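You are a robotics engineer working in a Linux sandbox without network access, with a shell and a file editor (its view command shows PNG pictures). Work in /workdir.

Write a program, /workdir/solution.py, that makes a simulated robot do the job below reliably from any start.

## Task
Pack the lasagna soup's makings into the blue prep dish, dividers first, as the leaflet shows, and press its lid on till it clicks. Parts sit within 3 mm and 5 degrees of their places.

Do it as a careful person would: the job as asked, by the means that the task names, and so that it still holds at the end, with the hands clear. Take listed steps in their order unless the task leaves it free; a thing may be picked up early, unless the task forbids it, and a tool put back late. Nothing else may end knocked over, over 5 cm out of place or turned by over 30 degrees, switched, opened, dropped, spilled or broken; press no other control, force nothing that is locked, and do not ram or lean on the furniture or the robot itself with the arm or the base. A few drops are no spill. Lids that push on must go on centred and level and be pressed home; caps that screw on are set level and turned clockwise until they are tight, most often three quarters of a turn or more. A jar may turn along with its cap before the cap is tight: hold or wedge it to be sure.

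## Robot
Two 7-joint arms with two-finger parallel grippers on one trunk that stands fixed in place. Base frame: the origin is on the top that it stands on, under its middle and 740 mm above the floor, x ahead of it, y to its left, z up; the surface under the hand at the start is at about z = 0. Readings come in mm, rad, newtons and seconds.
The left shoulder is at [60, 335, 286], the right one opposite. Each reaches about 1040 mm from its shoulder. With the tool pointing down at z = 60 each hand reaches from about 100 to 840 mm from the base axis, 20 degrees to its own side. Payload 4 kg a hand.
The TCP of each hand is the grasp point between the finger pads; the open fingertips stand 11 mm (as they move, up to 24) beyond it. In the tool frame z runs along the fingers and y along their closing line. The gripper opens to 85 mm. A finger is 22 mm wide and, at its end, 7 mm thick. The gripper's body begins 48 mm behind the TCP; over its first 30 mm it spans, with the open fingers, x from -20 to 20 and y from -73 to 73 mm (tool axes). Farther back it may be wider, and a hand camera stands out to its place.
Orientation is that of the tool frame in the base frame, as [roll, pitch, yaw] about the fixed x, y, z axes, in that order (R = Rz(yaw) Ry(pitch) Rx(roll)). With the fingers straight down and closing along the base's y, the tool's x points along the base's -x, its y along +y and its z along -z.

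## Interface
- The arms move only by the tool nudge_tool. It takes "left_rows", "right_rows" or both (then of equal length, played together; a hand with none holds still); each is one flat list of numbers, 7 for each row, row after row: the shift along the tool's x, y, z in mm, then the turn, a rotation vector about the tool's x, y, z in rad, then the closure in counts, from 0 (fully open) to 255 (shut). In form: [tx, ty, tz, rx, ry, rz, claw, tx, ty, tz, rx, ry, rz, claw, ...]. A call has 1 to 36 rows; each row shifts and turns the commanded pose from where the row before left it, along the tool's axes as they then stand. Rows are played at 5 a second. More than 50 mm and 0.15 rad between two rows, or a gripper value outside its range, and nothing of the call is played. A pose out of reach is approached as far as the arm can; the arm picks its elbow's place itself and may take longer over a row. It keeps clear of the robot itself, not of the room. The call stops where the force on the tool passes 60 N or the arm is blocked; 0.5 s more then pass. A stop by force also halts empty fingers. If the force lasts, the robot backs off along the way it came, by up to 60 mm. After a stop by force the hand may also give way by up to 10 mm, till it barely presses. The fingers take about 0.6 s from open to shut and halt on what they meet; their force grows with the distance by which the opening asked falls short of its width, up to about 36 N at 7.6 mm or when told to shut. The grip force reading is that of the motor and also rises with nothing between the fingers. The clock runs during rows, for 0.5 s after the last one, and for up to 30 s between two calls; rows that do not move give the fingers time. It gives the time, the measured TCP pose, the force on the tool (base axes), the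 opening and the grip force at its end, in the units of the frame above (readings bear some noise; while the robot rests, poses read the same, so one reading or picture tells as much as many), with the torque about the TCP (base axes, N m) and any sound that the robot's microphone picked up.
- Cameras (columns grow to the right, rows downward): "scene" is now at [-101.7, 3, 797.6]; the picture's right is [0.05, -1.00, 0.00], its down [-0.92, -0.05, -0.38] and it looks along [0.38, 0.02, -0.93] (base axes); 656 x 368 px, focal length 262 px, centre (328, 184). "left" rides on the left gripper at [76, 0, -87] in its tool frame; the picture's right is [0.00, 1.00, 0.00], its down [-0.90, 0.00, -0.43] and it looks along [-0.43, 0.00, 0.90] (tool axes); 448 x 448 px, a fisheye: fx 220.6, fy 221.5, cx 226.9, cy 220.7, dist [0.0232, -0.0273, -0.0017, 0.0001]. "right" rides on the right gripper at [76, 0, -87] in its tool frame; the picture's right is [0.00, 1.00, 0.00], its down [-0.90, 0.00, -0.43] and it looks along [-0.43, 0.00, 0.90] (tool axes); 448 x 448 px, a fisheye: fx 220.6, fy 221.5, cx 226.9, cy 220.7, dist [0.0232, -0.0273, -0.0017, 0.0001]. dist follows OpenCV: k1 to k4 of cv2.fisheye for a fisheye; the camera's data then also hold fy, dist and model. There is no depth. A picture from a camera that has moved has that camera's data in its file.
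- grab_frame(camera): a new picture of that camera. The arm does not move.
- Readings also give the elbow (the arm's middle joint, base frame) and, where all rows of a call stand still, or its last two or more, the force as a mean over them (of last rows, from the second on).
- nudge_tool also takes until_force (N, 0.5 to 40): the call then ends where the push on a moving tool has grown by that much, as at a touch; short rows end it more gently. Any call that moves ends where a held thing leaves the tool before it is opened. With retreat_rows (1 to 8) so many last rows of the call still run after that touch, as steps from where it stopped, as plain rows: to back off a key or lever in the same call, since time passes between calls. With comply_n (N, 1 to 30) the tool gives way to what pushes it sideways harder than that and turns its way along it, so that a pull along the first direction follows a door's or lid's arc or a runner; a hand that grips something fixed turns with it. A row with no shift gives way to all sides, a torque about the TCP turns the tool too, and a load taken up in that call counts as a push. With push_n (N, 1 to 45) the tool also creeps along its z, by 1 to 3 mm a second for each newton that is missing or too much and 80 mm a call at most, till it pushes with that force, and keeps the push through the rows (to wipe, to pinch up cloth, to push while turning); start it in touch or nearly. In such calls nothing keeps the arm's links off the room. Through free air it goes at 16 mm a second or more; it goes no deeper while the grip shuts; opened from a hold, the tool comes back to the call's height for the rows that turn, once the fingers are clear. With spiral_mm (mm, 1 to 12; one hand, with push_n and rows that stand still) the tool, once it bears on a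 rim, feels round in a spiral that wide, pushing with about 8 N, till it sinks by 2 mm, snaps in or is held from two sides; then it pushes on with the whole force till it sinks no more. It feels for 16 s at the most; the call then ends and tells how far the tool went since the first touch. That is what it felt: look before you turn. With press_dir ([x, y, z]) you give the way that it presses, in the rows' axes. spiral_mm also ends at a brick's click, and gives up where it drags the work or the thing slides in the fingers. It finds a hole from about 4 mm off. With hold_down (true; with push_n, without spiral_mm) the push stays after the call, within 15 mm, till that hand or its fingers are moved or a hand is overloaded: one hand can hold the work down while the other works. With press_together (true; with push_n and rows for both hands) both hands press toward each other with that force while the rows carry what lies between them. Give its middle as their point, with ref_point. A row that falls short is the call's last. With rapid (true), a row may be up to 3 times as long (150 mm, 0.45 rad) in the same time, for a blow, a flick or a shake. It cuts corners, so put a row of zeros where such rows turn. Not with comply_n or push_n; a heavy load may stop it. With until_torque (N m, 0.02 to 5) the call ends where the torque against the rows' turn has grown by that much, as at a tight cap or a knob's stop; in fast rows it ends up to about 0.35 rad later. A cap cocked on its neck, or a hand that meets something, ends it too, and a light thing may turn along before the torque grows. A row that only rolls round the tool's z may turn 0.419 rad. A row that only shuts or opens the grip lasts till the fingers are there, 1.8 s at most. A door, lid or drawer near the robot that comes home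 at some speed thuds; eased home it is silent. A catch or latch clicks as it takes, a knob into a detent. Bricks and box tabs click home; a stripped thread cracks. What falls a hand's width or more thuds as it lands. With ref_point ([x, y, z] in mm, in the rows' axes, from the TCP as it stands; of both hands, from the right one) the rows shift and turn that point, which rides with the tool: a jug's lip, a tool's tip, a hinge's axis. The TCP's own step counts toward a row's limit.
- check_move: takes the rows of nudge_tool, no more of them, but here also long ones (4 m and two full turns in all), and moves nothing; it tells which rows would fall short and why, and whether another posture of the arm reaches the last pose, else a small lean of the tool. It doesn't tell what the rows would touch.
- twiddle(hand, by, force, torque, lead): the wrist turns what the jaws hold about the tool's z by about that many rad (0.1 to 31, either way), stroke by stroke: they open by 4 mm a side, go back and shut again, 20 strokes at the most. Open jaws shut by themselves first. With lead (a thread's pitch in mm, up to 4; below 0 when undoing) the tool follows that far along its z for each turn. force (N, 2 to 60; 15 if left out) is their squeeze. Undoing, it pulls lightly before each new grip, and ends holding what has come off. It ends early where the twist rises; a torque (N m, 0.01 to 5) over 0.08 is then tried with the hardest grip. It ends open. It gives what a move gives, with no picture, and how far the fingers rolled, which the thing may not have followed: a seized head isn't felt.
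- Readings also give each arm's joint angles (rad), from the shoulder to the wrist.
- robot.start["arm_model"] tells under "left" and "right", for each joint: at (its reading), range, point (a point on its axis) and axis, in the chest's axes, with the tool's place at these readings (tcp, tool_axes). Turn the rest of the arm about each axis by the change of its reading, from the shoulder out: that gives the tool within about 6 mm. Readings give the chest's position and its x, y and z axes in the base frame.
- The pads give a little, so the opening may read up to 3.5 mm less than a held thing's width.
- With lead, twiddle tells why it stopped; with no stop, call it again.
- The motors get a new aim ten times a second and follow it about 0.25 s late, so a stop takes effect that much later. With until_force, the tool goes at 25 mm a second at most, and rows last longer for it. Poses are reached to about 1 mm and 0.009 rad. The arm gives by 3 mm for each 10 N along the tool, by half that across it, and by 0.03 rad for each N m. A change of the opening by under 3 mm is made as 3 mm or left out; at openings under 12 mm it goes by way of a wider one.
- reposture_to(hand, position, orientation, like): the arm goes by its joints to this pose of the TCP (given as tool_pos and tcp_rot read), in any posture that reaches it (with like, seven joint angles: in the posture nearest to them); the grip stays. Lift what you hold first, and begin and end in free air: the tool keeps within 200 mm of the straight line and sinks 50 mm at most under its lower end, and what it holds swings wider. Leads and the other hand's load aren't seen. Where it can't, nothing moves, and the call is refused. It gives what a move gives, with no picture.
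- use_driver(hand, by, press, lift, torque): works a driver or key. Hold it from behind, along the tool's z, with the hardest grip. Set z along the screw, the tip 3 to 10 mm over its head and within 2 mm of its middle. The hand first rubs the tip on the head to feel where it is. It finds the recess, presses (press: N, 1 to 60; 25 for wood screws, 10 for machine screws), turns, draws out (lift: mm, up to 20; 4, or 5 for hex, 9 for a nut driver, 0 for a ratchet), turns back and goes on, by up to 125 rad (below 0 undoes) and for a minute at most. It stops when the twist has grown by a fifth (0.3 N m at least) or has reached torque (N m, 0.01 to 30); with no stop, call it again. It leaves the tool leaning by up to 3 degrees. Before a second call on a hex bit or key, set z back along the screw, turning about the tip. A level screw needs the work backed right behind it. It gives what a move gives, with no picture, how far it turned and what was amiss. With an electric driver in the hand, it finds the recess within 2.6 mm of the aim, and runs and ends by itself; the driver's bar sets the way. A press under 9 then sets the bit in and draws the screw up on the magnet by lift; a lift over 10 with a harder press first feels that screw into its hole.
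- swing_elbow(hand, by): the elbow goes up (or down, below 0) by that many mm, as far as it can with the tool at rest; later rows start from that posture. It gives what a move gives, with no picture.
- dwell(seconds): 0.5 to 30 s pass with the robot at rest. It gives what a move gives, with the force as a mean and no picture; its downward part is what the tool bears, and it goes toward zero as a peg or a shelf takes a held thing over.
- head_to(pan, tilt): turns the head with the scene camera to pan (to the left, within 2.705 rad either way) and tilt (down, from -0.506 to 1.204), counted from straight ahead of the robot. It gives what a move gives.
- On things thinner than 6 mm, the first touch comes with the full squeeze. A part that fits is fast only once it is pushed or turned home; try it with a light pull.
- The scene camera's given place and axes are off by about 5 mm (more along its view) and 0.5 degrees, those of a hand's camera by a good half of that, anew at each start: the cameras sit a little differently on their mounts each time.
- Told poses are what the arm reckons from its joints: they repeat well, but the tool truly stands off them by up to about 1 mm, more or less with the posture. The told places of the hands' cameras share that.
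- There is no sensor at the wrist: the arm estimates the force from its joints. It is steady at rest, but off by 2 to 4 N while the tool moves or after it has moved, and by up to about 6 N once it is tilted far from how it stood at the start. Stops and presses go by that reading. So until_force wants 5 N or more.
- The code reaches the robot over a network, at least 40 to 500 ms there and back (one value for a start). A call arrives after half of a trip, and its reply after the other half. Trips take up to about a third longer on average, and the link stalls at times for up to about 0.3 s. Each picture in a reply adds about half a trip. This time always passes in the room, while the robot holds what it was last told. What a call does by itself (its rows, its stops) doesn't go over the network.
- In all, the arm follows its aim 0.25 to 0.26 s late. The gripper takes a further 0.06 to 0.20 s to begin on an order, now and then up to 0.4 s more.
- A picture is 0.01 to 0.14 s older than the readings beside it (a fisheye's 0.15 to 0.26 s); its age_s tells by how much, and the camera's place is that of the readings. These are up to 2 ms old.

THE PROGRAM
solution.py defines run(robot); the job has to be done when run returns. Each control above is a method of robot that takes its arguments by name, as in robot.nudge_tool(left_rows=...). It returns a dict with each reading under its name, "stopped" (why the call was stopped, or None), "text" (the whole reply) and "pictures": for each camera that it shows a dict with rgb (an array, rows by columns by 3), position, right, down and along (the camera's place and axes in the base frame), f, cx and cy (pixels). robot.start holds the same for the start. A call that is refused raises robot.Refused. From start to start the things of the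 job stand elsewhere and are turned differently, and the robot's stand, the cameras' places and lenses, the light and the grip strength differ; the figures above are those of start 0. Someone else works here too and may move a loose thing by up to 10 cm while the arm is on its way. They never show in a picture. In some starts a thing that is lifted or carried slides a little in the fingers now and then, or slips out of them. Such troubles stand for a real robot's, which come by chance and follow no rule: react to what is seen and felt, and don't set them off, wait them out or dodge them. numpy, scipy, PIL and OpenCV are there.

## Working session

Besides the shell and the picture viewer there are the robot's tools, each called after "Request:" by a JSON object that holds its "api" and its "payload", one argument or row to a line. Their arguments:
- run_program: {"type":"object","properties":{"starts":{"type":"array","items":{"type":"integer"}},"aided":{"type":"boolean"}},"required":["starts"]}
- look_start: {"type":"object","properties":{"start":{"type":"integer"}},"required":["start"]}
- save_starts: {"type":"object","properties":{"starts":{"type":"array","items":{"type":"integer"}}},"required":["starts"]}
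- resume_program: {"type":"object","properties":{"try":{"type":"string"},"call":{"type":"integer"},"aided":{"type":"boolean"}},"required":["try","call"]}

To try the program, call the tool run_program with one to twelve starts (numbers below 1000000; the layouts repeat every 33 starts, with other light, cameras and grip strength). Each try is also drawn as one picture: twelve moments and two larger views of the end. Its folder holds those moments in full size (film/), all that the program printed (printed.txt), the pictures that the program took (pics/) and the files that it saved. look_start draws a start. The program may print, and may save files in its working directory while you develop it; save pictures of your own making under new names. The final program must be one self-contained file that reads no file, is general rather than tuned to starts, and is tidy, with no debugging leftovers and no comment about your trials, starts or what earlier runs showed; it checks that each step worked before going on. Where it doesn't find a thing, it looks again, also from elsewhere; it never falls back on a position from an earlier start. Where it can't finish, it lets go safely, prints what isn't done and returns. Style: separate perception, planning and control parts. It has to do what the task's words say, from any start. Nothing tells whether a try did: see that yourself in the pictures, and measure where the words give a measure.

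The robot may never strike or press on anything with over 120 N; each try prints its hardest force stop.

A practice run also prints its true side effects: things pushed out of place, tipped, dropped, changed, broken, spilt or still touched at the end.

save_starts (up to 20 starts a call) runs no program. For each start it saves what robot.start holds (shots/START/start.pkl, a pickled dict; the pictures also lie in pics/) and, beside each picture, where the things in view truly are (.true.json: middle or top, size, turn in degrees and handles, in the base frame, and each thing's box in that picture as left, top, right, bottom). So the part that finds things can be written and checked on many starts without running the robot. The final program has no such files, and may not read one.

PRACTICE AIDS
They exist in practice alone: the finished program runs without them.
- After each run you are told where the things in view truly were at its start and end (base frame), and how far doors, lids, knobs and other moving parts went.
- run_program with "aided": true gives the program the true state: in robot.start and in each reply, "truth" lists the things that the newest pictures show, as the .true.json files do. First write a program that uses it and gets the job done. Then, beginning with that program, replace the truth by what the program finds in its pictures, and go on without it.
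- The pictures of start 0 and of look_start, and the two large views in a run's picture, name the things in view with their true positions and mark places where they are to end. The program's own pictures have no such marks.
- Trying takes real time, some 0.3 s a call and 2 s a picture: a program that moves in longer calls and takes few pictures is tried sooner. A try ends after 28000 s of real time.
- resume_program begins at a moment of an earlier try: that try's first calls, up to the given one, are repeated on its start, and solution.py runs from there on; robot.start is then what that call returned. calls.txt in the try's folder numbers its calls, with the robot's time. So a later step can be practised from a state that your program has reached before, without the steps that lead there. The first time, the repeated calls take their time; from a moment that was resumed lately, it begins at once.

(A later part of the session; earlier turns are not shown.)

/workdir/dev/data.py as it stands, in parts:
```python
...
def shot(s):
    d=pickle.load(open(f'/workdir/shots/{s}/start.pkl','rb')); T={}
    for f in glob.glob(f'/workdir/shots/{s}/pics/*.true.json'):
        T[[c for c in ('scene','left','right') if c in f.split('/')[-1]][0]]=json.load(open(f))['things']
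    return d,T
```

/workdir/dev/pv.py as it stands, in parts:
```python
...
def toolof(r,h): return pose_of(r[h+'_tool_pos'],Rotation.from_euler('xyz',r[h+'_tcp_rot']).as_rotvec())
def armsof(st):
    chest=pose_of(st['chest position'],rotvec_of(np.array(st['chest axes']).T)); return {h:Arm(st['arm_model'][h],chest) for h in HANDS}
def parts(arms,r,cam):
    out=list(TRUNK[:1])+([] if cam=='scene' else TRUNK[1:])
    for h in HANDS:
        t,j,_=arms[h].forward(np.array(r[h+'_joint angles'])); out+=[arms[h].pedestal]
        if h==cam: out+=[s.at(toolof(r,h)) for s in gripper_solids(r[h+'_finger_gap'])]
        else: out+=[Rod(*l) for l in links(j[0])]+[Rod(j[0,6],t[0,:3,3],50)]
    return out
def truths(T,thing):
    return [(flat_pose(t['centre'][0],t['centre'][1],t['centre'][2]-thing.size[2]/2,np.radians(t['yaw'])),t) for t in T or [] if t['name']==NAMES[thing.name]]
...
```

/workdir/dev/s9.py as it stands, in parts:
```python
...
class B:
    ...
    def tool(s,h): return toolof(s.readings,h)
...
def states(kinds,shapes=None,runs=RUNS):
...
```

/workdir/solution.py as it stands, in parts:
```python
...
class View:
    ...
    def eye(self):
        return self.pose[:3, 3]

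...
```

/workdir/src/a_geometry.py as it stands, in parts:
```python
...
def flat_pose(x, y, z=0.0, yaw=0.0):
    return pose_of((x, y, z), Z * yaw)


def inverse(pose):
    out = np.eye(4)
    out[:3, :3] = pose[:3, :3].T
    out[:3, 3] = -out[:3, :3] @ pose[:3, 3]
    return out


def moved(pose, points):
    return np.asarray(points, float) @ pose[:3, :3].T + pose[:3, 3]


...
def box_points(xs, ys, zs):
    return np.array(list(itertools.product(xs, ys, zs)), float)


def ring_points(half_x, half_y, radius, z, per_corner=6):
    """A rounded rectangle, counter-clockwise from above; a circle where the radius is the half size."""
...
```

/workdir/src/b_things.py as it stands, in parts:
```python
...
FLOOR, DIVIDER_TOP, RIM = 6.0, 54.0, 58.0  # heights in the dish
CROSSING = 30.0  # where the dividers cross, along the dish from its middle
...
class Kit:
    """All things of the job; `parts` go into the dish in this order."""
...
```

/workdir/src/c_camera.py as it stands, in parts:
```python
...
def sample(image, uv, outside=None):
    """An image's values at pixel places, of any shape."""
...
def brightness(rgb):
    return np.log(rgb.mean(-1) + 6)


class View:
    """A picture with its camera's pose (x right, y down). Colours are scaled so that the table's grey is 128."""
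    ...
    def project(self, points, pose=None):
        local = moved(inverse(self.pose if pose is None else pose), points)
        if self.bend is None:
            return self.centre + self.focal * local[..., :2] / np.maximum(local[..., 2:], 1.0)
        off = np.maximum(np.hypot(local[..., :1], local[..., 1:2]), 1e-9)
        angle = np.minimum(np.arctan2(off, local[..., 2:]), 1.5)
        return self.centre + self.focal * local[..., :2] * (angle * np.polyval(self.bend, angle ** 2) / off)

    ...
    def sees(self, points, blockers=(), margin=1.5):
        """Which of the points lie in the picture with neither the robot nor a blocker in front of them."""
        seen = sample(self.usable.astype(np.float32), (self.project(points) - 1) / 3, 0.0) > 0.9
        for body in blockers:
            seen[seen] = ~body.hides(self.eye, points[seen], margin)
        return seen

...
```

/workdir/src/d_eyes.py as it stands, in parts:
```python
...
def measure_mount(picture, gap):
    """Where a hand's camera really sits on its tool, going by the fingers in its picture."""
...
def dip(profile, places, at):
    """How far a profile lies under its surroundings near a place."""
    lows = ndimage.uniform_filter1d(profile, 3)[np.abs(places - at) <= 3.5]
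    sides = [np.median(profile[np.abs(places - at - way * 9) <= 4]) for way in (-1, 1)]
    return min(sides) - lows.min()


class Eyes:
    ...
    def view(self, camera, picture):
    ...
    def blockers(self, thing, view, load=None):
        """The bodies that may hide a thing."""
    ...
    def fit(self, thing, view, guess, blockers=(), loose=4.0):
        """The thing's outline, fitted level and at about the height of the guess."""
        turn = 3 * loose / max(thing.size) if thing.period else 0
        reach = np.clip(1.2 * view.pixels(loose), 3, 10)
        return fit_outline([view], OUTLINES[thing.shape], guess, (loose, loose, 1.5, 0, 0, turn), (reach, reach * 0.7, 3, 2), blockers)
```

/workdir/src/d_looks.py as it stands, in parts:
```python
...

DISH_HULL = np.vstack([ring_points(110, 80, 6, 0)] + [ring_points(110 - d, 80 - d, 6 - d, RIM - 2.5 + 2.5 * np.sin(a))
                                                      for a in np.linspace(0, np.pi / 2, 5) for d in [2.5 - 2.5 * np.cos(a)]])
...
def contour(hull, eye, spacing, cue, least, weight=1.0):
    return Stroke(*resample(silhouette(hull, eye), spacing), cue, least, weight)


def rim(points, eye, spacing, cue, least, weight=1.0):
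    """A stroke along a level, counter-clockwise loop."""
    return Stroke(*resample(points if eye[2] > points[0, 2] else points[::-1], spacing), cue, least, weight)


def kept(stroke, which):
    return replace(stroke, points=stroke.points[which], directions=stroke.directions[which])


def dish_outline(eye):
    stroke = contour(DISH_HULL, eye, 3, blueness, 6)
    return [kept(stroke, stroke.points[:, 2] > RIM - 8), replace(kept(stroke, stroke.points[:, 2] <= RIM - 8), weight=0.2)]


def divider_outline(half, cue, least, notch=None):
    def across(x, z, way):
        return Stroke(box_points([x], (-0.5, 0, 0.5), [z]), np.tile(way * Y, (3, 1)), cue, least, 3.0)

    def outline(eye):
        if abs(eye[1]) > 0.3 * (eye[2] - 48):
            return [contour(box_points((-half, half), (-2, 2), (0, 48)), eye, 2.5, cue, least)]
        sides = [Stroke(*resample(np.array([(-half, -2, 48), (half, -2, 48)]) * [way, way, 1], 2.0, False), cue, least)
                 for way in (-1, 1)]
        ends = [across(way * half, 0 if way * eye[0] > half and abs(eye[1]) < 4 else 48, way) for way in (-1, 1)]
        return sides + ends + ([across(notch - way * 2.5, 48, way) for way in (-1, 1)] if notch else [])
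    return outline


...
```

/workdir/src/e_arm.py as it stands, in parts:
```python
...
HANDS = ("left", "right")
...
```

```bash
cd /workdir; python - <<'E'
s=open('src/d_looks.py').read()
a=s.index("def dish_outline"); b=s.index("def divider_outline")
s=s[:a]+'''def dish_outline(eye):
    """The rim's outer edge against the table, and its inner edge on the sides whose outer wall is in sight."""
    outer = contour(DISH_HULL, eye, 3, blueness, 6)
    inner = rim(ring_points(105.2, 75.2, 2, RIM - 1.5)[::-1], eye, 3, brightness, 0.08, 0.5)
    facing = (np.cross(Z, inner.directions) * (eye - inner.points)).sum(1) > 8
    return [kept(outer, outer.points[:, 2] > RIM - 4), kept(inner, facing)]


'''+s[b:]
s=s.replace("DISH_HULL = np.vstack([ring_points(110, 80, 6, 0)]","DISH_HULL = np.vstack([ring_points(109, 79, 6, 0)]")
open('src/d_looks.py','w').write(s)
E
cd dev; cat > s8.py <<'E'
from s9 import *
r=[]
for run,e,p,eyes,kit,t,v,load in states(['follow'],['dish']):
    tr=truths(p['truth'],t)
    if tr and not kit.lid.packed:
        tr=tr[0][0]; eye=moved(inverse(tr),v.eye); f=eyes.fit(t,v,tr@flat_pose(1,1),eyes.blockers(t,v,load)); d=v.tool[:3,:3].T@(f.pose-tr)[:3,3]
        r.append([eye[0]<-114 or abs(eye[1])>84,f.support,*d,*f.spread[:2]])
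r=np.array(r)
for k in(0,1): a=r[r[:,0]==k]; print(k,len(a),a.mean(0),a.std(0),a.min(0),a.max(0))
E
python s8.py
```

```text
0 114 [ 0.    0.99 -0.47 -0.2   0.64  0.3   0.12] [0.   0.04 0.92 0.59 0.67 0.25 0.03] [ 0.    0.69 -4.03 -1.7  -2.72  0.1   0.09] [0.   1.   2.8  1.46 3.02 1.07 0.3 ]
1 100 [ 1.    0.94 -0.71  0.15  0.55  0.19  0.23] [0.   0.04 0.36 0.62 0.57 0.03 0.06] [ 1.    0.83 -2.36 -0.78 -0.36  0.13  0.11] [1.   1.   0.13 2.16 1.7  0.27 0.39]
```

```bash
cd /workdir; sed -i 's/ring_points(110 - d, 80 - d, 6 - d, RIM/ring_points(109.7 - d, 79.7 - d, 6 - d, RIM/' src/d_looks.py
cat >> src/d_eyes.py <<'E'

    def ribs(self, view, pose, load=None):
        """How much more the side walls' ribs show at +x than at -x of the dish."""
        places, evidence = np.arange(-50, 50.1, 0.5), np.zeros(2)
        for side in (-1, 1):
            points = moved(pose, box_points(places, [side * 71.5], np.linspace(18, 44, 7))).reshape(len(places), -1, 3)
            seen = view.sees(points.reshape(-1, 3), self.blockers(self.kit.dish, view, load)).reshape(len(places), -1)
            light = brightness(sample(view.rgb, view.project(points)))
            detail = np.abs(np.median(ndimage.gaussian_filter1d(light, 2.5, axis=0, order=2), axis=1))
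            spots = [np.abs(places - way * CROSSING) < 8 for way in (1, -1)]
            if all(seen[spot].mean() > 0.8 for spot in spots):
                evidence += [detail[spot].mean() for spot in spots]
        return np.log((evidence[0] + 1e-4) / (evidence[1] + 1e-4))

    def notch(self, view, pose):
        """How much more a notch shows at +x than at -x of a divider's top."""
        places = np.arange(-50, 50.1, 0.5)
        points = moved(pose, box_points(places, (-0.7, 0, 0.7), [48]))
        profile = brightness(sample(view.rgb, view.project(points))).reshape(-1, 3).mean(1)
        return dip(profile, places, CROSSING), dip(profile, places, -CROSSING)
E
cd dev; cat > s10.py <<'E'
from s9 import *
for run,e,p,eyes,kit,t,v,load in states(['follow','measure','grip'],['dish','long']):
    tr=truths(p['truth'],t)
    if not tr or kit.parts[1].packed or (load and t is kit.dish) or tr[0][1]['tilt']>3: continue
    f=eyes.fit(t,v,tr[0][0],eyes.blockers(t,v,load))
    print(run[4:],e['pic'],e['kind'],t.shape,np.round(eyes.ribs(v,f.pose,load) if t is kit.dish else eyes.notch(v,f.pose),2),end=' | ')
print()
out=[]
for s in range(33):
    d,T=shot(s); arms=armsof(d)
    for h in HANDS:
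        tr=truths(T[h],kit.dish)
        if tr:
            To=toolof(d,h); v=View(d['pictures'][h],To@measure_mount(d['pictures'][h],85),parts(arms,d,h),To); eyes.kit=Kit()
            f=eyes.fit(kit.dish,v,tr[0][0],(),6)
            if f.seen>.7: out.append((s,round(eyes.ribs(v,f.pose),2),round(f.support,2)))
print(np.array(out).T)
E
python s10.py
```

```text
start0 2 follow dish 1.95 | start0 3 follow long [ 0.46 -0.01] | start0 4 measure long [ 0.48 -0.18] | start0 5 grip long [ 0.38 -0.12] | start0 6 grip long [ 0.37 -0.15] | start0 7 follow dish 2.88 | start8 2 follow dish 1.9 | start8 3 follow long [ 0.87 -0.03] | start8 4 measure long [0.54 0.03] | start8 7 follow dish 2.68 | start100 2 follow dish 3.3 | start100 3 follow long [ 0.48 -0.  ] | start100 4 measure long [ 0.71 -0.01] | start100 5 grip long [ 0.73 -0.07] | start100 6 grip long [ 0.72 -0.1 ] | start100 7 follow dish 3.03 | start101 2 follow dish 2.58 | start101 3 follow long [ 0.76 -0.02] | start101 4 measure long [ 0.42 -0.11] | start101 5 grip long [ 0.4  -0.04] | start101 6 grip long [ 0.43 -0.04] | start101 7 follow dish 3.55 | start102 2 follow dish 2.71 | start102 3 follow long [ 0.56 -0.  ] | start102 4 measure long [ 0.53 -0.16] | start102 5 grip long [ 0.52 -0.15] | start102 6 grip long [ 0.53 -0.18] | start102 7 follow dish 3.13 | start103 2 follow dish 3.66 | start103 3 follow long [ 0.85 -0.01] | start103 4 measure long [ 0.66 -0.09] | start103 5 grip long [ 1.23 -0.05] | start103 6 grip long [ 1.26 -0.05] | start103 11 follow long [0.83 0.  ] | start103 12 measure long [ 0.72 -0.13] | start103 13 grip long [ 1.21 -0.06] | start103 14 grip long [ 1.27 -0.05] | start103 15 follow dish 2.81 | start104 2 follow dish 2.72 | start104 3 follow long [0.46 0.  ] | start104 4 measure long [ 0.42 -0.12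] | start105 2 follow dish 2.71 | start105 3 follow long [0.66 0.01] | start105 4 measure long [ 0.64 -0.37] | start105 5 grip long [ 0.51 -0.15] | start105 6 grip long [ 0.52 -0.13] | start105 12 follow long [ 0.35 -0.  ] | start105 13 measure long [ 0.59 -0.3 ] | start105 14 grip long [ 0.41 -0.14] | start105 15 grip long [ 0.43 -0.15] | start105 16 follow dish 3.21 | 
[[ 0.    0.    1.    2.    3.    3.    4.    4.    5.    5.    6.    6.    7.    7.    8.    8.    9.    9.   10.   10.   13.   13.   14.   14.   15.   16.   17.   18.   18.   19.   19.   20.
  20.   21.   22.   22.   23.   23.   25.   26.   27.   27.   30.   30.   31.   32.  ]
 [ 1.27  2.12  2.5   1.69  1.27  2.21  2.7   3.07  1.84  1.7   2.2   1.81  2.01  1.63  1.63  0.79  0.92  2.52  2.06  1.52  2.46  1.92  1.66  0.5   2.32  3.06  3.06  1.44  0.77  1.13  2.17  2.55
   2.33  2.1   1.16  2.27  2.74  0.92  2.41  2.26  2.15  2.    1.79  2.11  2.82  2.44]
 [ 0.97  1.    0.9   1.    0.98  1.    0.92  0.99  0.89  1.    0.99  1.    0.97  0.99  1.    1.    0.92  0.99  1.    0.97  0.86  0.94  0.99  0.95  1.    0.97  0.98  0.97  1.    0.88  1.    0.99
   1.    1.    0.92  1.    0.98  1.    0.91  1.    0.83  0.99  0.99  1.    1.    0.89]]
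```

```bash
cd /workdir; ls; ls src dev; wc -l src/*; cat src/a_geometry.py src/b_things.py
```

```text
dev
pics
runs
shots
solution.py
src
src_old1
start0
view
dev:
cal006.pkl
col.py
data.py
dishcal.py
dropstat.py
explore_base.py
fcal.py
fing.py
gripmask.pkl
lay.py
leaf.py
leaf2.py
leafmean.npy
mk.sh
mks.sh
plantest.py
pre.py
pv.py
rec.py
s1.py
s10.py
s2.py
s3.py
s4.py
s5.py
s6.py
s7.py
s8.py
s9.py
stub.py
t1.py
tk.py
trace.py
v1.py
v2.py
v3.py
x1.py
x2.py
x3.py
x4.py
x5.py
x6.py
x7.py
x8.py
x9.py
xlib.py

src:
a_geometry.py
b_things.py
c_camera.py
d_eyes.py
d_looks.py
e_arm.py
f_plan.py
g_control.py
h_job.py
  142 src/a_geometry.py
   80 src/b_things.py
  307 src/c_camera.py
  113 src/d_eyes.py
  156 src/d_looks.py
  112 src/e_arm.py
  194 src/f_plan.py
  105 src/g_control.py
  328 src/h_job.py
 1537 total
"""Pack the lasagna soup's makings into the blue prep dish and press its lid on.

Parts of this file: geometry, the things of the job, perception, planning, control, the job.
Lengths are in mm and angles in rad. A pose is a 4 x 4 matrix, in the base frame unless told otherwise.
"""
import itertools
from dataclasses import dataclass, replace
from functools import cache, cached_property

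import cv2
import numpy as np
from scipy import ndimage
from scipy.spatial import ConvexHull
from scipy.spatial.transform import Rotation

# ======================================================================================================
# Geometry
# ======================================================================================================

X, Y, Z = np.eye(3)


def unit(v):
    return v / np.maximum(np.linalg.norm(v, axis=-1, keepdims=True), 1e-12)


def wrap(angle, period=2 * np.pi):
    return (angle + period / 2) % period - period / 2


def rotation(rotvec):
    return cv2.Rodrigues(np.array(rotvec, float))[0]


def rotvec_of(matrix):
    return Rotation.from_matrix(matrix[:3, :3]).as_rotvec()


def pose_of(position=(0, 0, 0), rotvec=(0, 0, 0)):
    pose = np.eye(4)
    pose[:3, :3], pose[:3, 3] = rotation(rotvec), position
    return pose


def flat_pose(x, y, z=0.0, yaw=0.0):
    return pose_of((x, y, z), Z * yaw)


def inverse(pose):
    out = np.eye(4)
    out[:3, :3] = pose[:3, :3].T
    out[:3, 3] = -out[:3, :3] @ pose[:3, 3]
    return out


def moved(pose, points):
    return np.asarray(points, float) @ pose[:3, :3].T + pose[:3, 3]


def shifted(pose, shift):
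    out = pose.copy()
    out[:3, 3] += shift
    return out


def at_height(pose, z):
    return shifted(pose, Z * (z - pose[2, 3]))


def yaw_of(pose):
    return np.arctan2(-pose[0, 1], pose[1, 1])


def apart(a, b):
    """Distance and angle between two poses."""
    return np.linalg.norm(a[:3, 3] - b[:3, 3]), np.linalg.norm(rotvec_of(a[:3, :3].T @ b[:3, :3]))


def box_points(xs, ys, zs):
    return np.array(list(itertools.product(xs, ys, zs)), float)


def ring_points(half_x, half_y, radius, z, per_corner=6):
    """A rounded rectangle, counter-clockwise from above; a circle where the radius is the half size."""
    out = []
    for k, (sx, sy) in enumerate(((1, 1), (-1, 1), (-1, -1), (1, -1))):
        for a in (k + (np.arange(per_corner) + 0.5) / per_corner) * np.pi / 2:
            reach = radius / np.cos(np.pi / 4 / per_corner)
            out.append((sx * (half_x - radius) + reach * np.cos(a), sy * (half_y - radius) + reach * np.sin(a), z))
    return np.array(out)


def segment_gaps(a0, a1, b0, b1):
    """Shortest distances between segments a and b; the arguments broadcast."""
    da, db, w = a1 - a0, b1 - b0, a0 - b0
    aa, bb, ab = (da * da).sum(-1) + 1e-9, (db * db).sum(-1) + 1e-9, (da * db).sum(-1)
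    aw, bw = (da * w).sum(-1), (db * w).sum(-1)
    s = np.clip((ab * bw - bb * aw) / np.maximum(aa * bb - ab * ab, 1e-6), 0, 1)
    t = np.clip((ab * s + bw) / bb, 0, 1)
    s = np.clip((ab * t - aw) / aa, 0, 1)
    return np.linalg.norm(w + s[..., None] * da - t[..., None] * db, axis=-1)


class Solid:
    """A convex body, given by points."""

    def __init__(self, points, planes=None):
        self.points = np.asarray(points, float)
        if planes is None:
            planes = np.unique(np.round(ConvexHull(self.points).equations, 5), axis=0)
        self.planes = planes

    def at(self, pose):
        return Solid(moved(pose, self.points), self.planes @ inverse(pose))

    def gaps(self, points):
        """How far points lie outside (never more than the true distance); below 0 inside."""
        return (points @ self.planes[:, :3].T + self.planes[:, 3]).max(-1)

    def hides(self, eye, points, margin):
        """Whether the body, grown by margin, lies between the eye and each point."""
        start = self.planes[:, :3] @ eye + self.planes[:, 3] - margin
        slope = (points - eye) @ self.planes[:, :3].T
        with np.errstate(divide="ignore", invalid="ignore"):
            t = -start / slope
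        enter = np.where(slope < 0, t, 0).max(-1)
        leave = np.where(slope >= 0, t, 1).min(-1)
        return np.maximum(enter, 0) < np.minimum(leave, 1)


class Rod:
    """A segment with a radius."""

    def __init__(self, a, b, radius):
        self.a, self.b, self.radius = np.asarray(a, float), np.asarray(b, float), radius

    def gaps(self, points):
        return segment_gaps(points, points, self.a, self.b) - self.radius

    def hides(self, eye, points, margin):
        return segment_gaps(eye, points, self.a, self.b) < self.radius + margin


# ======================================================================================================
# The things of the job
# ======================================================================================================

FLOOR, DIVIDER_TOP, RIM = 6.0, 54.0, 58.0  # heights in the dish
CROSSING = 30.0  # where the dividers cross, along the dish from its middle
SLOT = 24.0  # from the holder's middle to each of its slots
SKIRT, LID_TOP, KNOB = 8.0, 11.0, 34.0  # the lid's inner depth, the height of its plate, its knob's width
SHEET_FOOT, SHEET_TOP = np.array([0, -96.5, 0]), np.array([0, 44.5, 265])  # the leaflet's slope
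FULL_TURN, HALF_TURN, ROUND = 2 * np.pi, np.pi, 0.0


def block(length, width, height, x=0.0, y=0.0, z=0.0):
    return Solid(box_points((x - length / 2, x + length / 2), (y - width / 2, y + width / 2), (z, z + height)))


def frustum(foot_radius, top_radius, low, high):
    return Solid(np.vstack([ring_points(r, r, r, z, 4) for r, z in ((foot_radius, low), (top_radius, high))]))


@dataclass(eq=False)
class Thing:
    """A thing's frame lies under its middle, with x along it. The dish's x points to its small compartments."""
    name: str
    shape: str
    size: tuple
    period: float  # it looks the same after this turn
    place: np.ndarray = None  # its pose in the dish, as the leaflet shows it
    solids: list = None
    rest: float = 0.0  # the height of its underside where it waits
    pose: np.ndarray = None  # where it was last seen
    packed: bool = False

    def __post_init__(self):
        self.solids = self.solids or [block(*self.size)]

    def bodies(self, pose=None):
        return [solid.at(self.pose if pose is None else pose) for solid in self.solids]

    def nearest_alike(self, pose, to):
        """Of the poses that look like `pose`, the one that is turned most like `to`."""
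        turn = yaw_of(inverse(pose) @ to)
        return pose @ flat_pose(0, 0, 0, turn - wrap(turn, self.period) if self.period else turn)


class Kit:
    """All things of the job; `parts` go into the dish in this order."""

    def __init__(self):
        walls = [block(220, 5, RIM, y=y) for y in (-77.5, 77.5)] + [block(5, 160, RIM, x=x) for x in (-107.5, 107.5)]
        stand = np.array([end + X * x for end in (SHEET_FOOT, SHEET_TOP, -SHEET_FOOT) for x in (-210, 210)])
        tub = [frustum(23, 27.5, 0, 42)]
        self.dish = Thing("prep dish", "dish", (220, 160, RIM), FULL_TURN, solids=walls)
        self.leaflet = Thing("leaflet", "leaflet", (420, 193, 265), FULL_TURN, solids=[Solid(stand)])
        self.holder = Thing("divider holder", "holder", (100, 84, 20), FULL_TURN)
        self.parts = [
            Thing("long divider", "long", (209, 4, 48), FULL_TURN, flat_pose(0, 0, FLOOR), rest=6),
            Thing("short divider", "short", (149, 4, 48), HALF_TURN, flat_pose(CROSSING, 0, FLOOR, np.pi / 2), rest=6),
            Thing("first sausage", "sausage", (109, 29, 28), HALF_TURN, flat_pose(-38, 54, FLOOR), rest=5),
            Thing("second sausage", "sausage", (109, 29, 28), HALF_TURN, flat_pose(-38, 22, FLOOR), rest=5),
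            Thing("noodle bundle", "noodles", (114, 50, 26), HALF_TURN, flat_pose(-38, -38, FLOOR)),
            Thing("onion tub", "onion", (55, 55, 42), ROUND, flat_pose(68, 38, FLOOR, -np.pi / 4), tub),
            Thing("spinach tub", "spinach", (55, 55, 42), ROUND, flat_pose(68, -38, FLOOR, np.pi / 4), tub)]
        self.lid = Thing("lid", "lid", (229, 169, 33), HALF_TURN, flat_pose(0, 0, RIM - SKIRT),
                         [block(229, 169, LID_TOP), frustum(KNOB / 2, KNOB / 2, LID_TOP, 33)])
        self.things = [self.leaflet, self.dish, self.holder, *self.parts, self.lid]

    def known(self, but=()):
        return [thing for thing in self.things if thing.pose is not None and thing not in but]

    def goal(self, part):
        return self.dish.pose @ part.place

    def shift_dish(self, pose):
        """Note the dish's new pose; what is packed goes along."""
        for part in self.things:
            if part.packed:
                part.pose = pose @ inverse(self.dish.pose) @ part.pose
        self.dish.pose = pose
```

```bash
cd /workdir; cat src/c_camera.py
```

```text
# ======================================================================================================
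# Perception: pictures and their tints
# ======================================================================================================

FISHEYE_FIELD = 1.02  # how far from the axis a fisheye's picture is usable
TABLE = np.array([[-120.0, -680.0], [860.0, 680.0]])  # the part of the top on which things are looked for


def ramp(value, zero, one):
    return np.clip((value - zero) / (one - zero), 0, 1)


def sample(image, uv, outside=None):
    """An image's values at pixel places, of any shape."""
    flat = uv.reshape(-1, 2).astype(np.float32)
    rows = np.pad(flat, ((0, -len(flat) % 512 + 512), (0, 0))).reshape(-1, 512, 2)
    border = cv2.BORDER_REPLICATE if outside is None else cv2.BORDER_CONSTANT
    out = cv2.remap(image, rows, None, cv2.INTER_LINEAR, borderMode=border, borderValue=outside or 0)
    return out.reshape(-1, *image.shape[2:])[:len(flat)].reshape(uv.shape[:-1] + image.shape[2:])


def redness(rgb):
    return np.log((rgb[..., 0] + 6) / (rgb[..., 1] + 6))


def yellowness(rgb):
    return np.log((rgb[..., 1] + 6) / (rgb[..., 2] + 6))


def brightness(rgb):
    return np.log(rgb.mean(-1) + 6)


class View:
    """A picture with its camera's pose (x right, y down). Colours are scaled so that the table's grey is 128."""

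    def __init__(self, picture, pose=None, robot_parts=(), tool=None):
        self.rgb = np.asarray(picture["rgb"], np.float32)
        self.focal = np.array([picture["f"], picture.get("fy", picture["f"])], float)
        self.centre = np.array([picture["cx"], picture["cy"]], float)
        self.bend = np.array([*picture["dist"][::-1], 1.0]) if picture.get("model") == "fisheye" else None
        axes = np.column_stack([picture[key] for key in ("right", "down", "along")])
        self.pose = pose_of(picture["position"], rotvec_of(axes)) if pose is None else pose
        self.tool, self.tints = tool, {}

        height, width = self.rgb.shape[:2]
        self.coarse = np.dstack(np.meshgrid(np.arange(1.0, width, 3), np.arange(1.0, height, 3)))
        rays = self.rays(self.coarse)
        self.ground = self.eye + rays * self.eye[2] / np.maximum(-rays[..., 2:], 0.05)
        usable = ~self.covered(robot_parts, 1.0)
        if self.bend is not None:
            usable &= np.linalg.norm((self.coarse - self.centre) / self.focal, axis=-1) < FISHEYE_FIELD
        usable[[0, -1]] = usable[:, [0, -1]] = False
        self.usable = usable
        self.rgb *= 128 / self.grey()

    @property
    def eye(self):
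        return self.pose[:3, 3]

    def project(self, points, pose=None):
        local = moved(inverse(self.pose if pose is None else pose), points)
        if self.bend is None:
            return self.centre + self.focal * local[..., :2] / np.maximum(local[..., 2:], 1.0)
        off = np.maximum(np.hypot(local[..., :1], local[..., 1:2]), 1e-9)
        angle = np.minimum(np.arctan2(off, local[..., 2:]), 1.5)
        return self.centre + self.focal * local[..., :2] * (angle * np.polyval(self.bend, angle ** 2) / off)

    def rays(self, uv):
        flat = (uv - self.centre) / self.focal
        depth = np.ones_like(flat[..., :1])
        if self.bend is not None:
            bent = angle = np.clip(np.linalg.norm(flat, axis=-1, keepdims=True), 1e-9, 1.3)
            for _ in range(4):
                angle = bent / np.polyval(self.bend, angle ** 2)
            depth = bent / np.tan(angle)
        return unit(np.concatenate([flat, depth], -1)) @ self.pose[:3, :3].T

    def covered(self, bodies, margin):
        """On the coarse grid of pixels, where any of the bodies is in front of the table."""
        out = np.zeros(self.ground.shape[:2], bool)
        for body in bodies:
            out |= body.hides(self.eye, self.ground, margin)
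        return out

    def grey(self):
        """The table's colour: the commonest of the dull ones."""
        on_table = ((self.ground[..., :2] > TABLE[0]) & (self.ground[..., :2] < TABLE[1])).all(-1)
        colours = sample(cv2.blur(self.rgb, (3, 3)), self.coarse[self.usable & (on_table | (on_table.mean() < 0.1))])
        tone, middle = np.column_stack([redness(colours), yellowness(colours)]), np.zeros(2)
        for radius in (0.35, 0.2, 0.1, 0.06):
            distance = np.linalg.norm(tone - middle, axis=1)
            dull = distance <= max(radius, np.percentile(distance, 10))
            middle = np.median(tone[dull], 0)
        return np.maximum(np.median(colours[dull], 0), 10)

    def sees(self, points, blockers=(), margin=1.5):
        """Which of the points lie in the picture with neither the robot nor a blocker in front of them."""
        seen = sample(self.usable.astype(np.float32), (self.project(points) - 1) / 3, 0.0) > 0.9
        for body in blockers:
            seen[seen] = ~body.hides(self.eye, points[seen], margin)
        return seen

    def pixels(self, length):
        """About how many pixels a length on the table takes, as an odd number."""
        return int(length * self.focal[0] / (1.1 * max(self.eye[2] - 30, 60))) // 2 * 2 + 1

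    def tint(self, name):
        """For each pixel, from 0 to 1, how much it looks like the named stuff."""
        if name not in self.tints:
            self.tints[name] = TINTS[name](self).astype(np.float32)
        return self.tints[name]

    @cached_property
    def tone(self):
        """Hue (degrees), saturation, and brightness against the table."""
        smooth = cv2.GaussianBlur(self.rgb, (0, 0), 0.6)
        red, yellow = redness(smooth), yellowness(smooth)
        return np.degrees(np.arctan2(yellow, red)), np.hypot(red, yellow), brightness(smooth) - np.log(134)

    def morphed(self, image, operation, size):
        return cv2.morphologyEx(image, operation, np.ones((max(self.pixels(size), 3),) * 2, np.uint8))

    def coloured(self, hue, width, dull, vivid):
        return ramp(np.abs(wrap(self.tone[0] - hue, 360)), 1.6 * width, width) * ramp(self.tone[1], dull, vivid)

    def pale(self, size, faint, clear):
        """Colourless patches, narrower than `size`, that are lighter than what lies around them."""
        light = np.log(cv2.GaussianBlur(self.rgb, (0, 0), 0.6).min(-1) + 6)
        return ramp(self.morphed(light, cv2.MORPH_TOPHAT, size), faint, clear) * ramp(self.tone[1], 0.4, 0.25) * ramp(self.tone[2], -0.7, -0.3)


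TINTS = {
    "blue": lambda view: view.coloured(-133, 25, 0.08, 0.22),
    "orange": lambda view: view.coloured(48, 14, 0.45, 0.65),
    "stripe": lambda view: np.maximum(view.tint("orange"), view.coloured(46, 16, 0.2, 0.35) * ramp(
        view.morphed(redness(cv2.blur(view.rgb, (3, 3))), cv2.MORPH_TOPHAT, 16), 0.04, 0.12)),
    "wood": lambda view: view.coloured(52, 18, 0.15, 0.28),
    "brown": lambda view: view.morphed(view.coloured(38, 20, 0.15, 0.35) * ramp(view.tone[2], 0.15, -0.1), cv2.MORPH_CLOSE, 8),
    "yellow": lambda view: view.coloured(72, 10, 0.25, 0.45),
    "red": lambda view: view.coloured(2, 16, 0.3, 0.55),
    "straw": lambda view: view.coloured(84, 22, 0.06, 0.16),
    "green": lambda view: view.coloured(133, 22, 0.1, 0.3),
    "ice": lambda view: view.coloured(-155, 35, 0.03, 0.08) * ramp(view.tone[1], 0.35, 0.22) * ramp(view.tone[2], -0.5, -0.1),
    "line": lambda view: view.pale(16, 0.03, 0.18),
    "white": lambda view: view.pale(90, 0.08, 0.25) * ramp(view.tone[2], -0.05, 0.15),
    "paper": lambda view: ramp(view.tone[1], 0.16, 0.08) * ramp(view.tone[2], -0.15, 0.2),
    "print": lambda view: ramp(view.morphed(view.tone[2], cv2.MORPH_BLACKHAT, 150), 0.15, 0.45)}

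# ======================================================================================================
# Perception: matching patterns of tints
# ======================================================================================================

UNSEEN = 0.3  # what a probe reads where the picture tells nothing


def reading(view, tint, blur, hidden):
    """A tint, smoothed over `blur` mm, and neutral where the robot or a hidden patch is."""
    image, side = view.tint(tint), view.pixels(blur)
    if tint == "line":
        image = cv2.dilate(image, np.ones((side, side), np.uint8))
    shown = cv2.resize((view.usable & ~hidden).astype(np.float32), None, fx=3, fy=3)
    shown = cv2.copyMakeBorder(shown, 0, 3, 0, 3, cv2.BORDER_CONSTANT)[:image.shape[0], :image.shape[1]]
    return UNSEEN + (cv2.blur(image, (side, side)) - UNSEEN) * shown


def scan(view, pattern, turns, area, step, hidden, count=4):
    """Slide a pattern, as (tint, points, weight) groups, over an area of the table in each of the turns (poses).

    Gives the best few (score, pose) that lie apart from each other.
    """
    pad = int(max(np.linalg.norm(points, axis=1).max() for _, points, _ in pattern) / step) + 2
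    xs, ys = (np.arange(low - pad * step, high + pad * step, step) for low, high in area.T)
    plane = np.dstack(np.meshgrid(xs, ys, 0.0, indexing="ij"))
    rows, columns = len(xs) - 2 * pad, len(ys) - 2 * pad
    images = {tint: reading(view, tint, step, hidden) for tint, _, _ in pattern}
    places = cache(lambda z: view.project(plane + Z * z).astype(np.float32))
    layer = cache(lambda tint, z: sample(images[tint], places(z), UNSEEN))

    best, which = np.full((rows, columns), -9, np.float32), np.zeros((rows, columns), int)
    for k, turn in enumerate(turns):
        score = np.zeros((rows, columns), np.float32)
        for tint, points, weight in pattern:
            total = np.zeros((rows, columns), np.float32)
            for x, y, z in np.rint(moved(turn, points) / step).astype(int):
                total += layer(tint, z * step)[pad + x:pad + x + rows, pad + y:pad + y + columns]
            score += total * (weight / len(points))
        which[score > best] = k
        best = np.maximum(best, score)
    peaks = np.argwhere(best == ndimage.maximum_filter(best, int(24 / step) | 1))
    peaks = peaks[np.argsort(-best[tuple(peaks.T)])[:count]]
    return [(float(best[i, k]), shifted(turns[which[i, k]], plane[pad + i, pad + k])) for i, k in peaks]


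def polish(views, pattern, start, spread, hidden):
    """Improve a pose by drawing many around it, again and again; `spread` is for shifts and turns in its own axes."""
    images = [{tint: reading(view, tint, 3, mask) for tint, _, _ in pattern} for view, mask in zip(views, hidden)]
    draws, mean, cover = np.random.default_rng(0), np.zeros(6), np.diag(np.square(spread))
    for _ in range(9):
        steps = np.vstack([mean, draws.multivariate_normal(mean, cover, 400)])
        turned = Rotation.from_rotvec(steps[:, 3:]).as_matrix().transpose(0, 2, 1)
        scores = sum(weight * sample(image[tint], view.project(moved(start, points @ turned + steps[:, None, :3])), UNSEEN).mean(1)
                     for view, image in zip(views, images) for tint, points, weight in pattern) / len(views)
        elite = steps[np.argsort(-scores)[:30]]
        mean, cover = elite.mean(0), 0.25 * cover + 0.9 * np.cov(elite.T)
    return float(scores[0]), start @ pose_of(steps[0, :3], steps[0, 3:])

# ======================================================================================================
# Perception: fitting outlines to edges
# ======================================================================================================


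def resample(line, spacing, closed=True):
    """Evenly spaced points along a polyline, and its direction at each."""
    nodes = np.vstack([line, line[:1]]) if closed else np.asarray(line, float)
    steps = np.diff(nodes, axis=0)
    ends = np.concatenate([[0], np.cumsum(np.linalg.norm(steps, axis=1))])
    count = max(int(ends[-1] / spacing), 1)
    s = (np.arange(count) + 0.5) * ends[-1] / count
    k = np.clip(np.searchsorted(ends, s) - 1, 0, len(steps) - 1)
    return nodes[k] + unit(steps[k]) * (s - ends[k])[:, None], unit(steps[k])


def silhouette(points, eye):
    """The outline of a convex body, counter-clockwise as the eye sees it."""
    rays = unit(points - eye)
    back = -unit(rays.mean(0))
    right = unit(np.cross(np.eye(3)[np.abs(back).argmin()], back))
    flat = rays @ np.column_stack([right, np.cross(back, right)]) / np.maximum(-rays @ back, 0.05)[:, None]
    return points[ConvexHull(flat).vertices]


@dataclass
class Stroke:
    """Points of a model's outline with its direction. Crossing it from left to right, the cue falls by `least` or more."""
    points: np.ndarray
    directions: np.ndarray
    cue: callable
    least: float
    weight: float = 1.0


def find_edges(view, pose, stroke, reach):
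    """Search across a stroke, by `reach` pixels. Gives the pixels found, the normals there, and how sure each is."""
    uv = view.project(moved(pose, stroke.points))
    along = unit(view.project(moved(pose, stroke.points + 0.5 * stroke.directions)) - uv)
    normals = np.column_stack([-along[:, 1], along[:, 0]])
    step = 0.5
    offsets = np.arange(-reach - 4, reach + 4.01, step)
    grid = uv[:, None, None] + offsets[:, None, None] * normals[:, None, None] \
        + np.array([-1.0, 0.0, 1.0])[:, None] * along[:, None, None]
    profile = stroke.cue(sample(view.rgb, grid).mean(2))
    fall, slope = (-ndimage.gaussian_filter1d(profile, blur / step, axis=1, order=1) * 2.5 / step for blur in (1.0, 0.7))
    merit = np.minimum(fall, 3 * stroke.least + 0.3 * fall) * (np.abs(offsets) <= reach) * (1 - 0.35 * (offsets / (reach + 1)) ** 2)
    rows, k = np.arange(len(uv)), np.clip(merit.argmax(1), 8, len(offsets) - 9)
    strength = fall[rows, k] / stroke.least
    window = k[:, None] + np.arange(-3, 4)
    k = window[rows, slope[rows[:, None], window].argmax(1)]
    before, peak, after = slope[rows, k - 1], slope[rows, k], slope[rows, k + 1]
    fine = np.clip(0.5 * (before - after) / np.minimum(before - 2 * peak + after, -1e-6), -1, 1)
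    return uv + (offsets[k] + fine * step)[:, None] * normals, normals, np.clip(strength - 0.5, 0, 1) * (strength > 1)


@dataclass
class Fit:
    pose: np.ndarray
    support: float  # the share of the outline in sight that lies on edges
    seen: float  # the share of the outline that is in sight
    spread: np.ndarray  # how uncertain the shifts and turns are


def fit_outline(views, outline, start, spread, reaches, blockers=()):
    """Shift and turn a model, in its own axes and by about `spread`, till its outline lies on the pictures' edges.

    outline(eye) gives the model's strokes for an eye in the model's frame.
    """
    spread, params = np.array(spread, float) + 1e-6, np.zeros(6)

    def place(p):
        return start @ pose_of(p[:3], p[3:])

    def misses(p):
        return np.concatenate([((view.project(moved(place(p), points)) - found) * normals).sum(1)
                               for view, points, found, normals, _, _ in edges])

    for reach in reaches:
        edges, whole = [], 0.0
        for view in views:
            for stroke in outline(moved(inverse(place(params)), view.eye)):
                seen = view.sees(moved(place(params), stroke.points), blockers)
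                whole += stroke.weight * len(seen)
                if seen.any():
                    part = replace(stroke, points=stroke.points[seen], directions=stroke.directions[seen])
                    edges.append((view, part.points, *find_edges(view, place(params), part, reach), np.full(seen.sum(), stroke.weight)))
        if not edges:
            return Fit(start, 0.0, 0.0, spread)
        sure, weights = (np.concatenate([edge[k] for edge in edges]) for k in (4, 5))
        for scale in (reach, reach / 2, reach / 3, reach / 3):
            miss = misses(params)
            jac = np.column_stack([(misses(params + d) - miss) / d.sum() if size > 1e-5 else 0 * miss
                                   for d, size in zip(np.diag(spread * 1e-3), spread)])
            w = sure * weights / (1 + (miss / scale) ** 2) ** 2
            normal = jac.T @ (w[:, None] * jac) + np.diag(spread ** -2.0)
            params -= np.linalg.solve(normal, jac.T @ (w * miss) + params / spread ** 2)
    support = np.average((np.abs(misses(params)) < 1.2) & (sure > 0), weights=weights)
    return Fit(place(params), float(support), weights.sum() / whole, np.sqrt(np.diag(np.linalg.inv(normal))))
```

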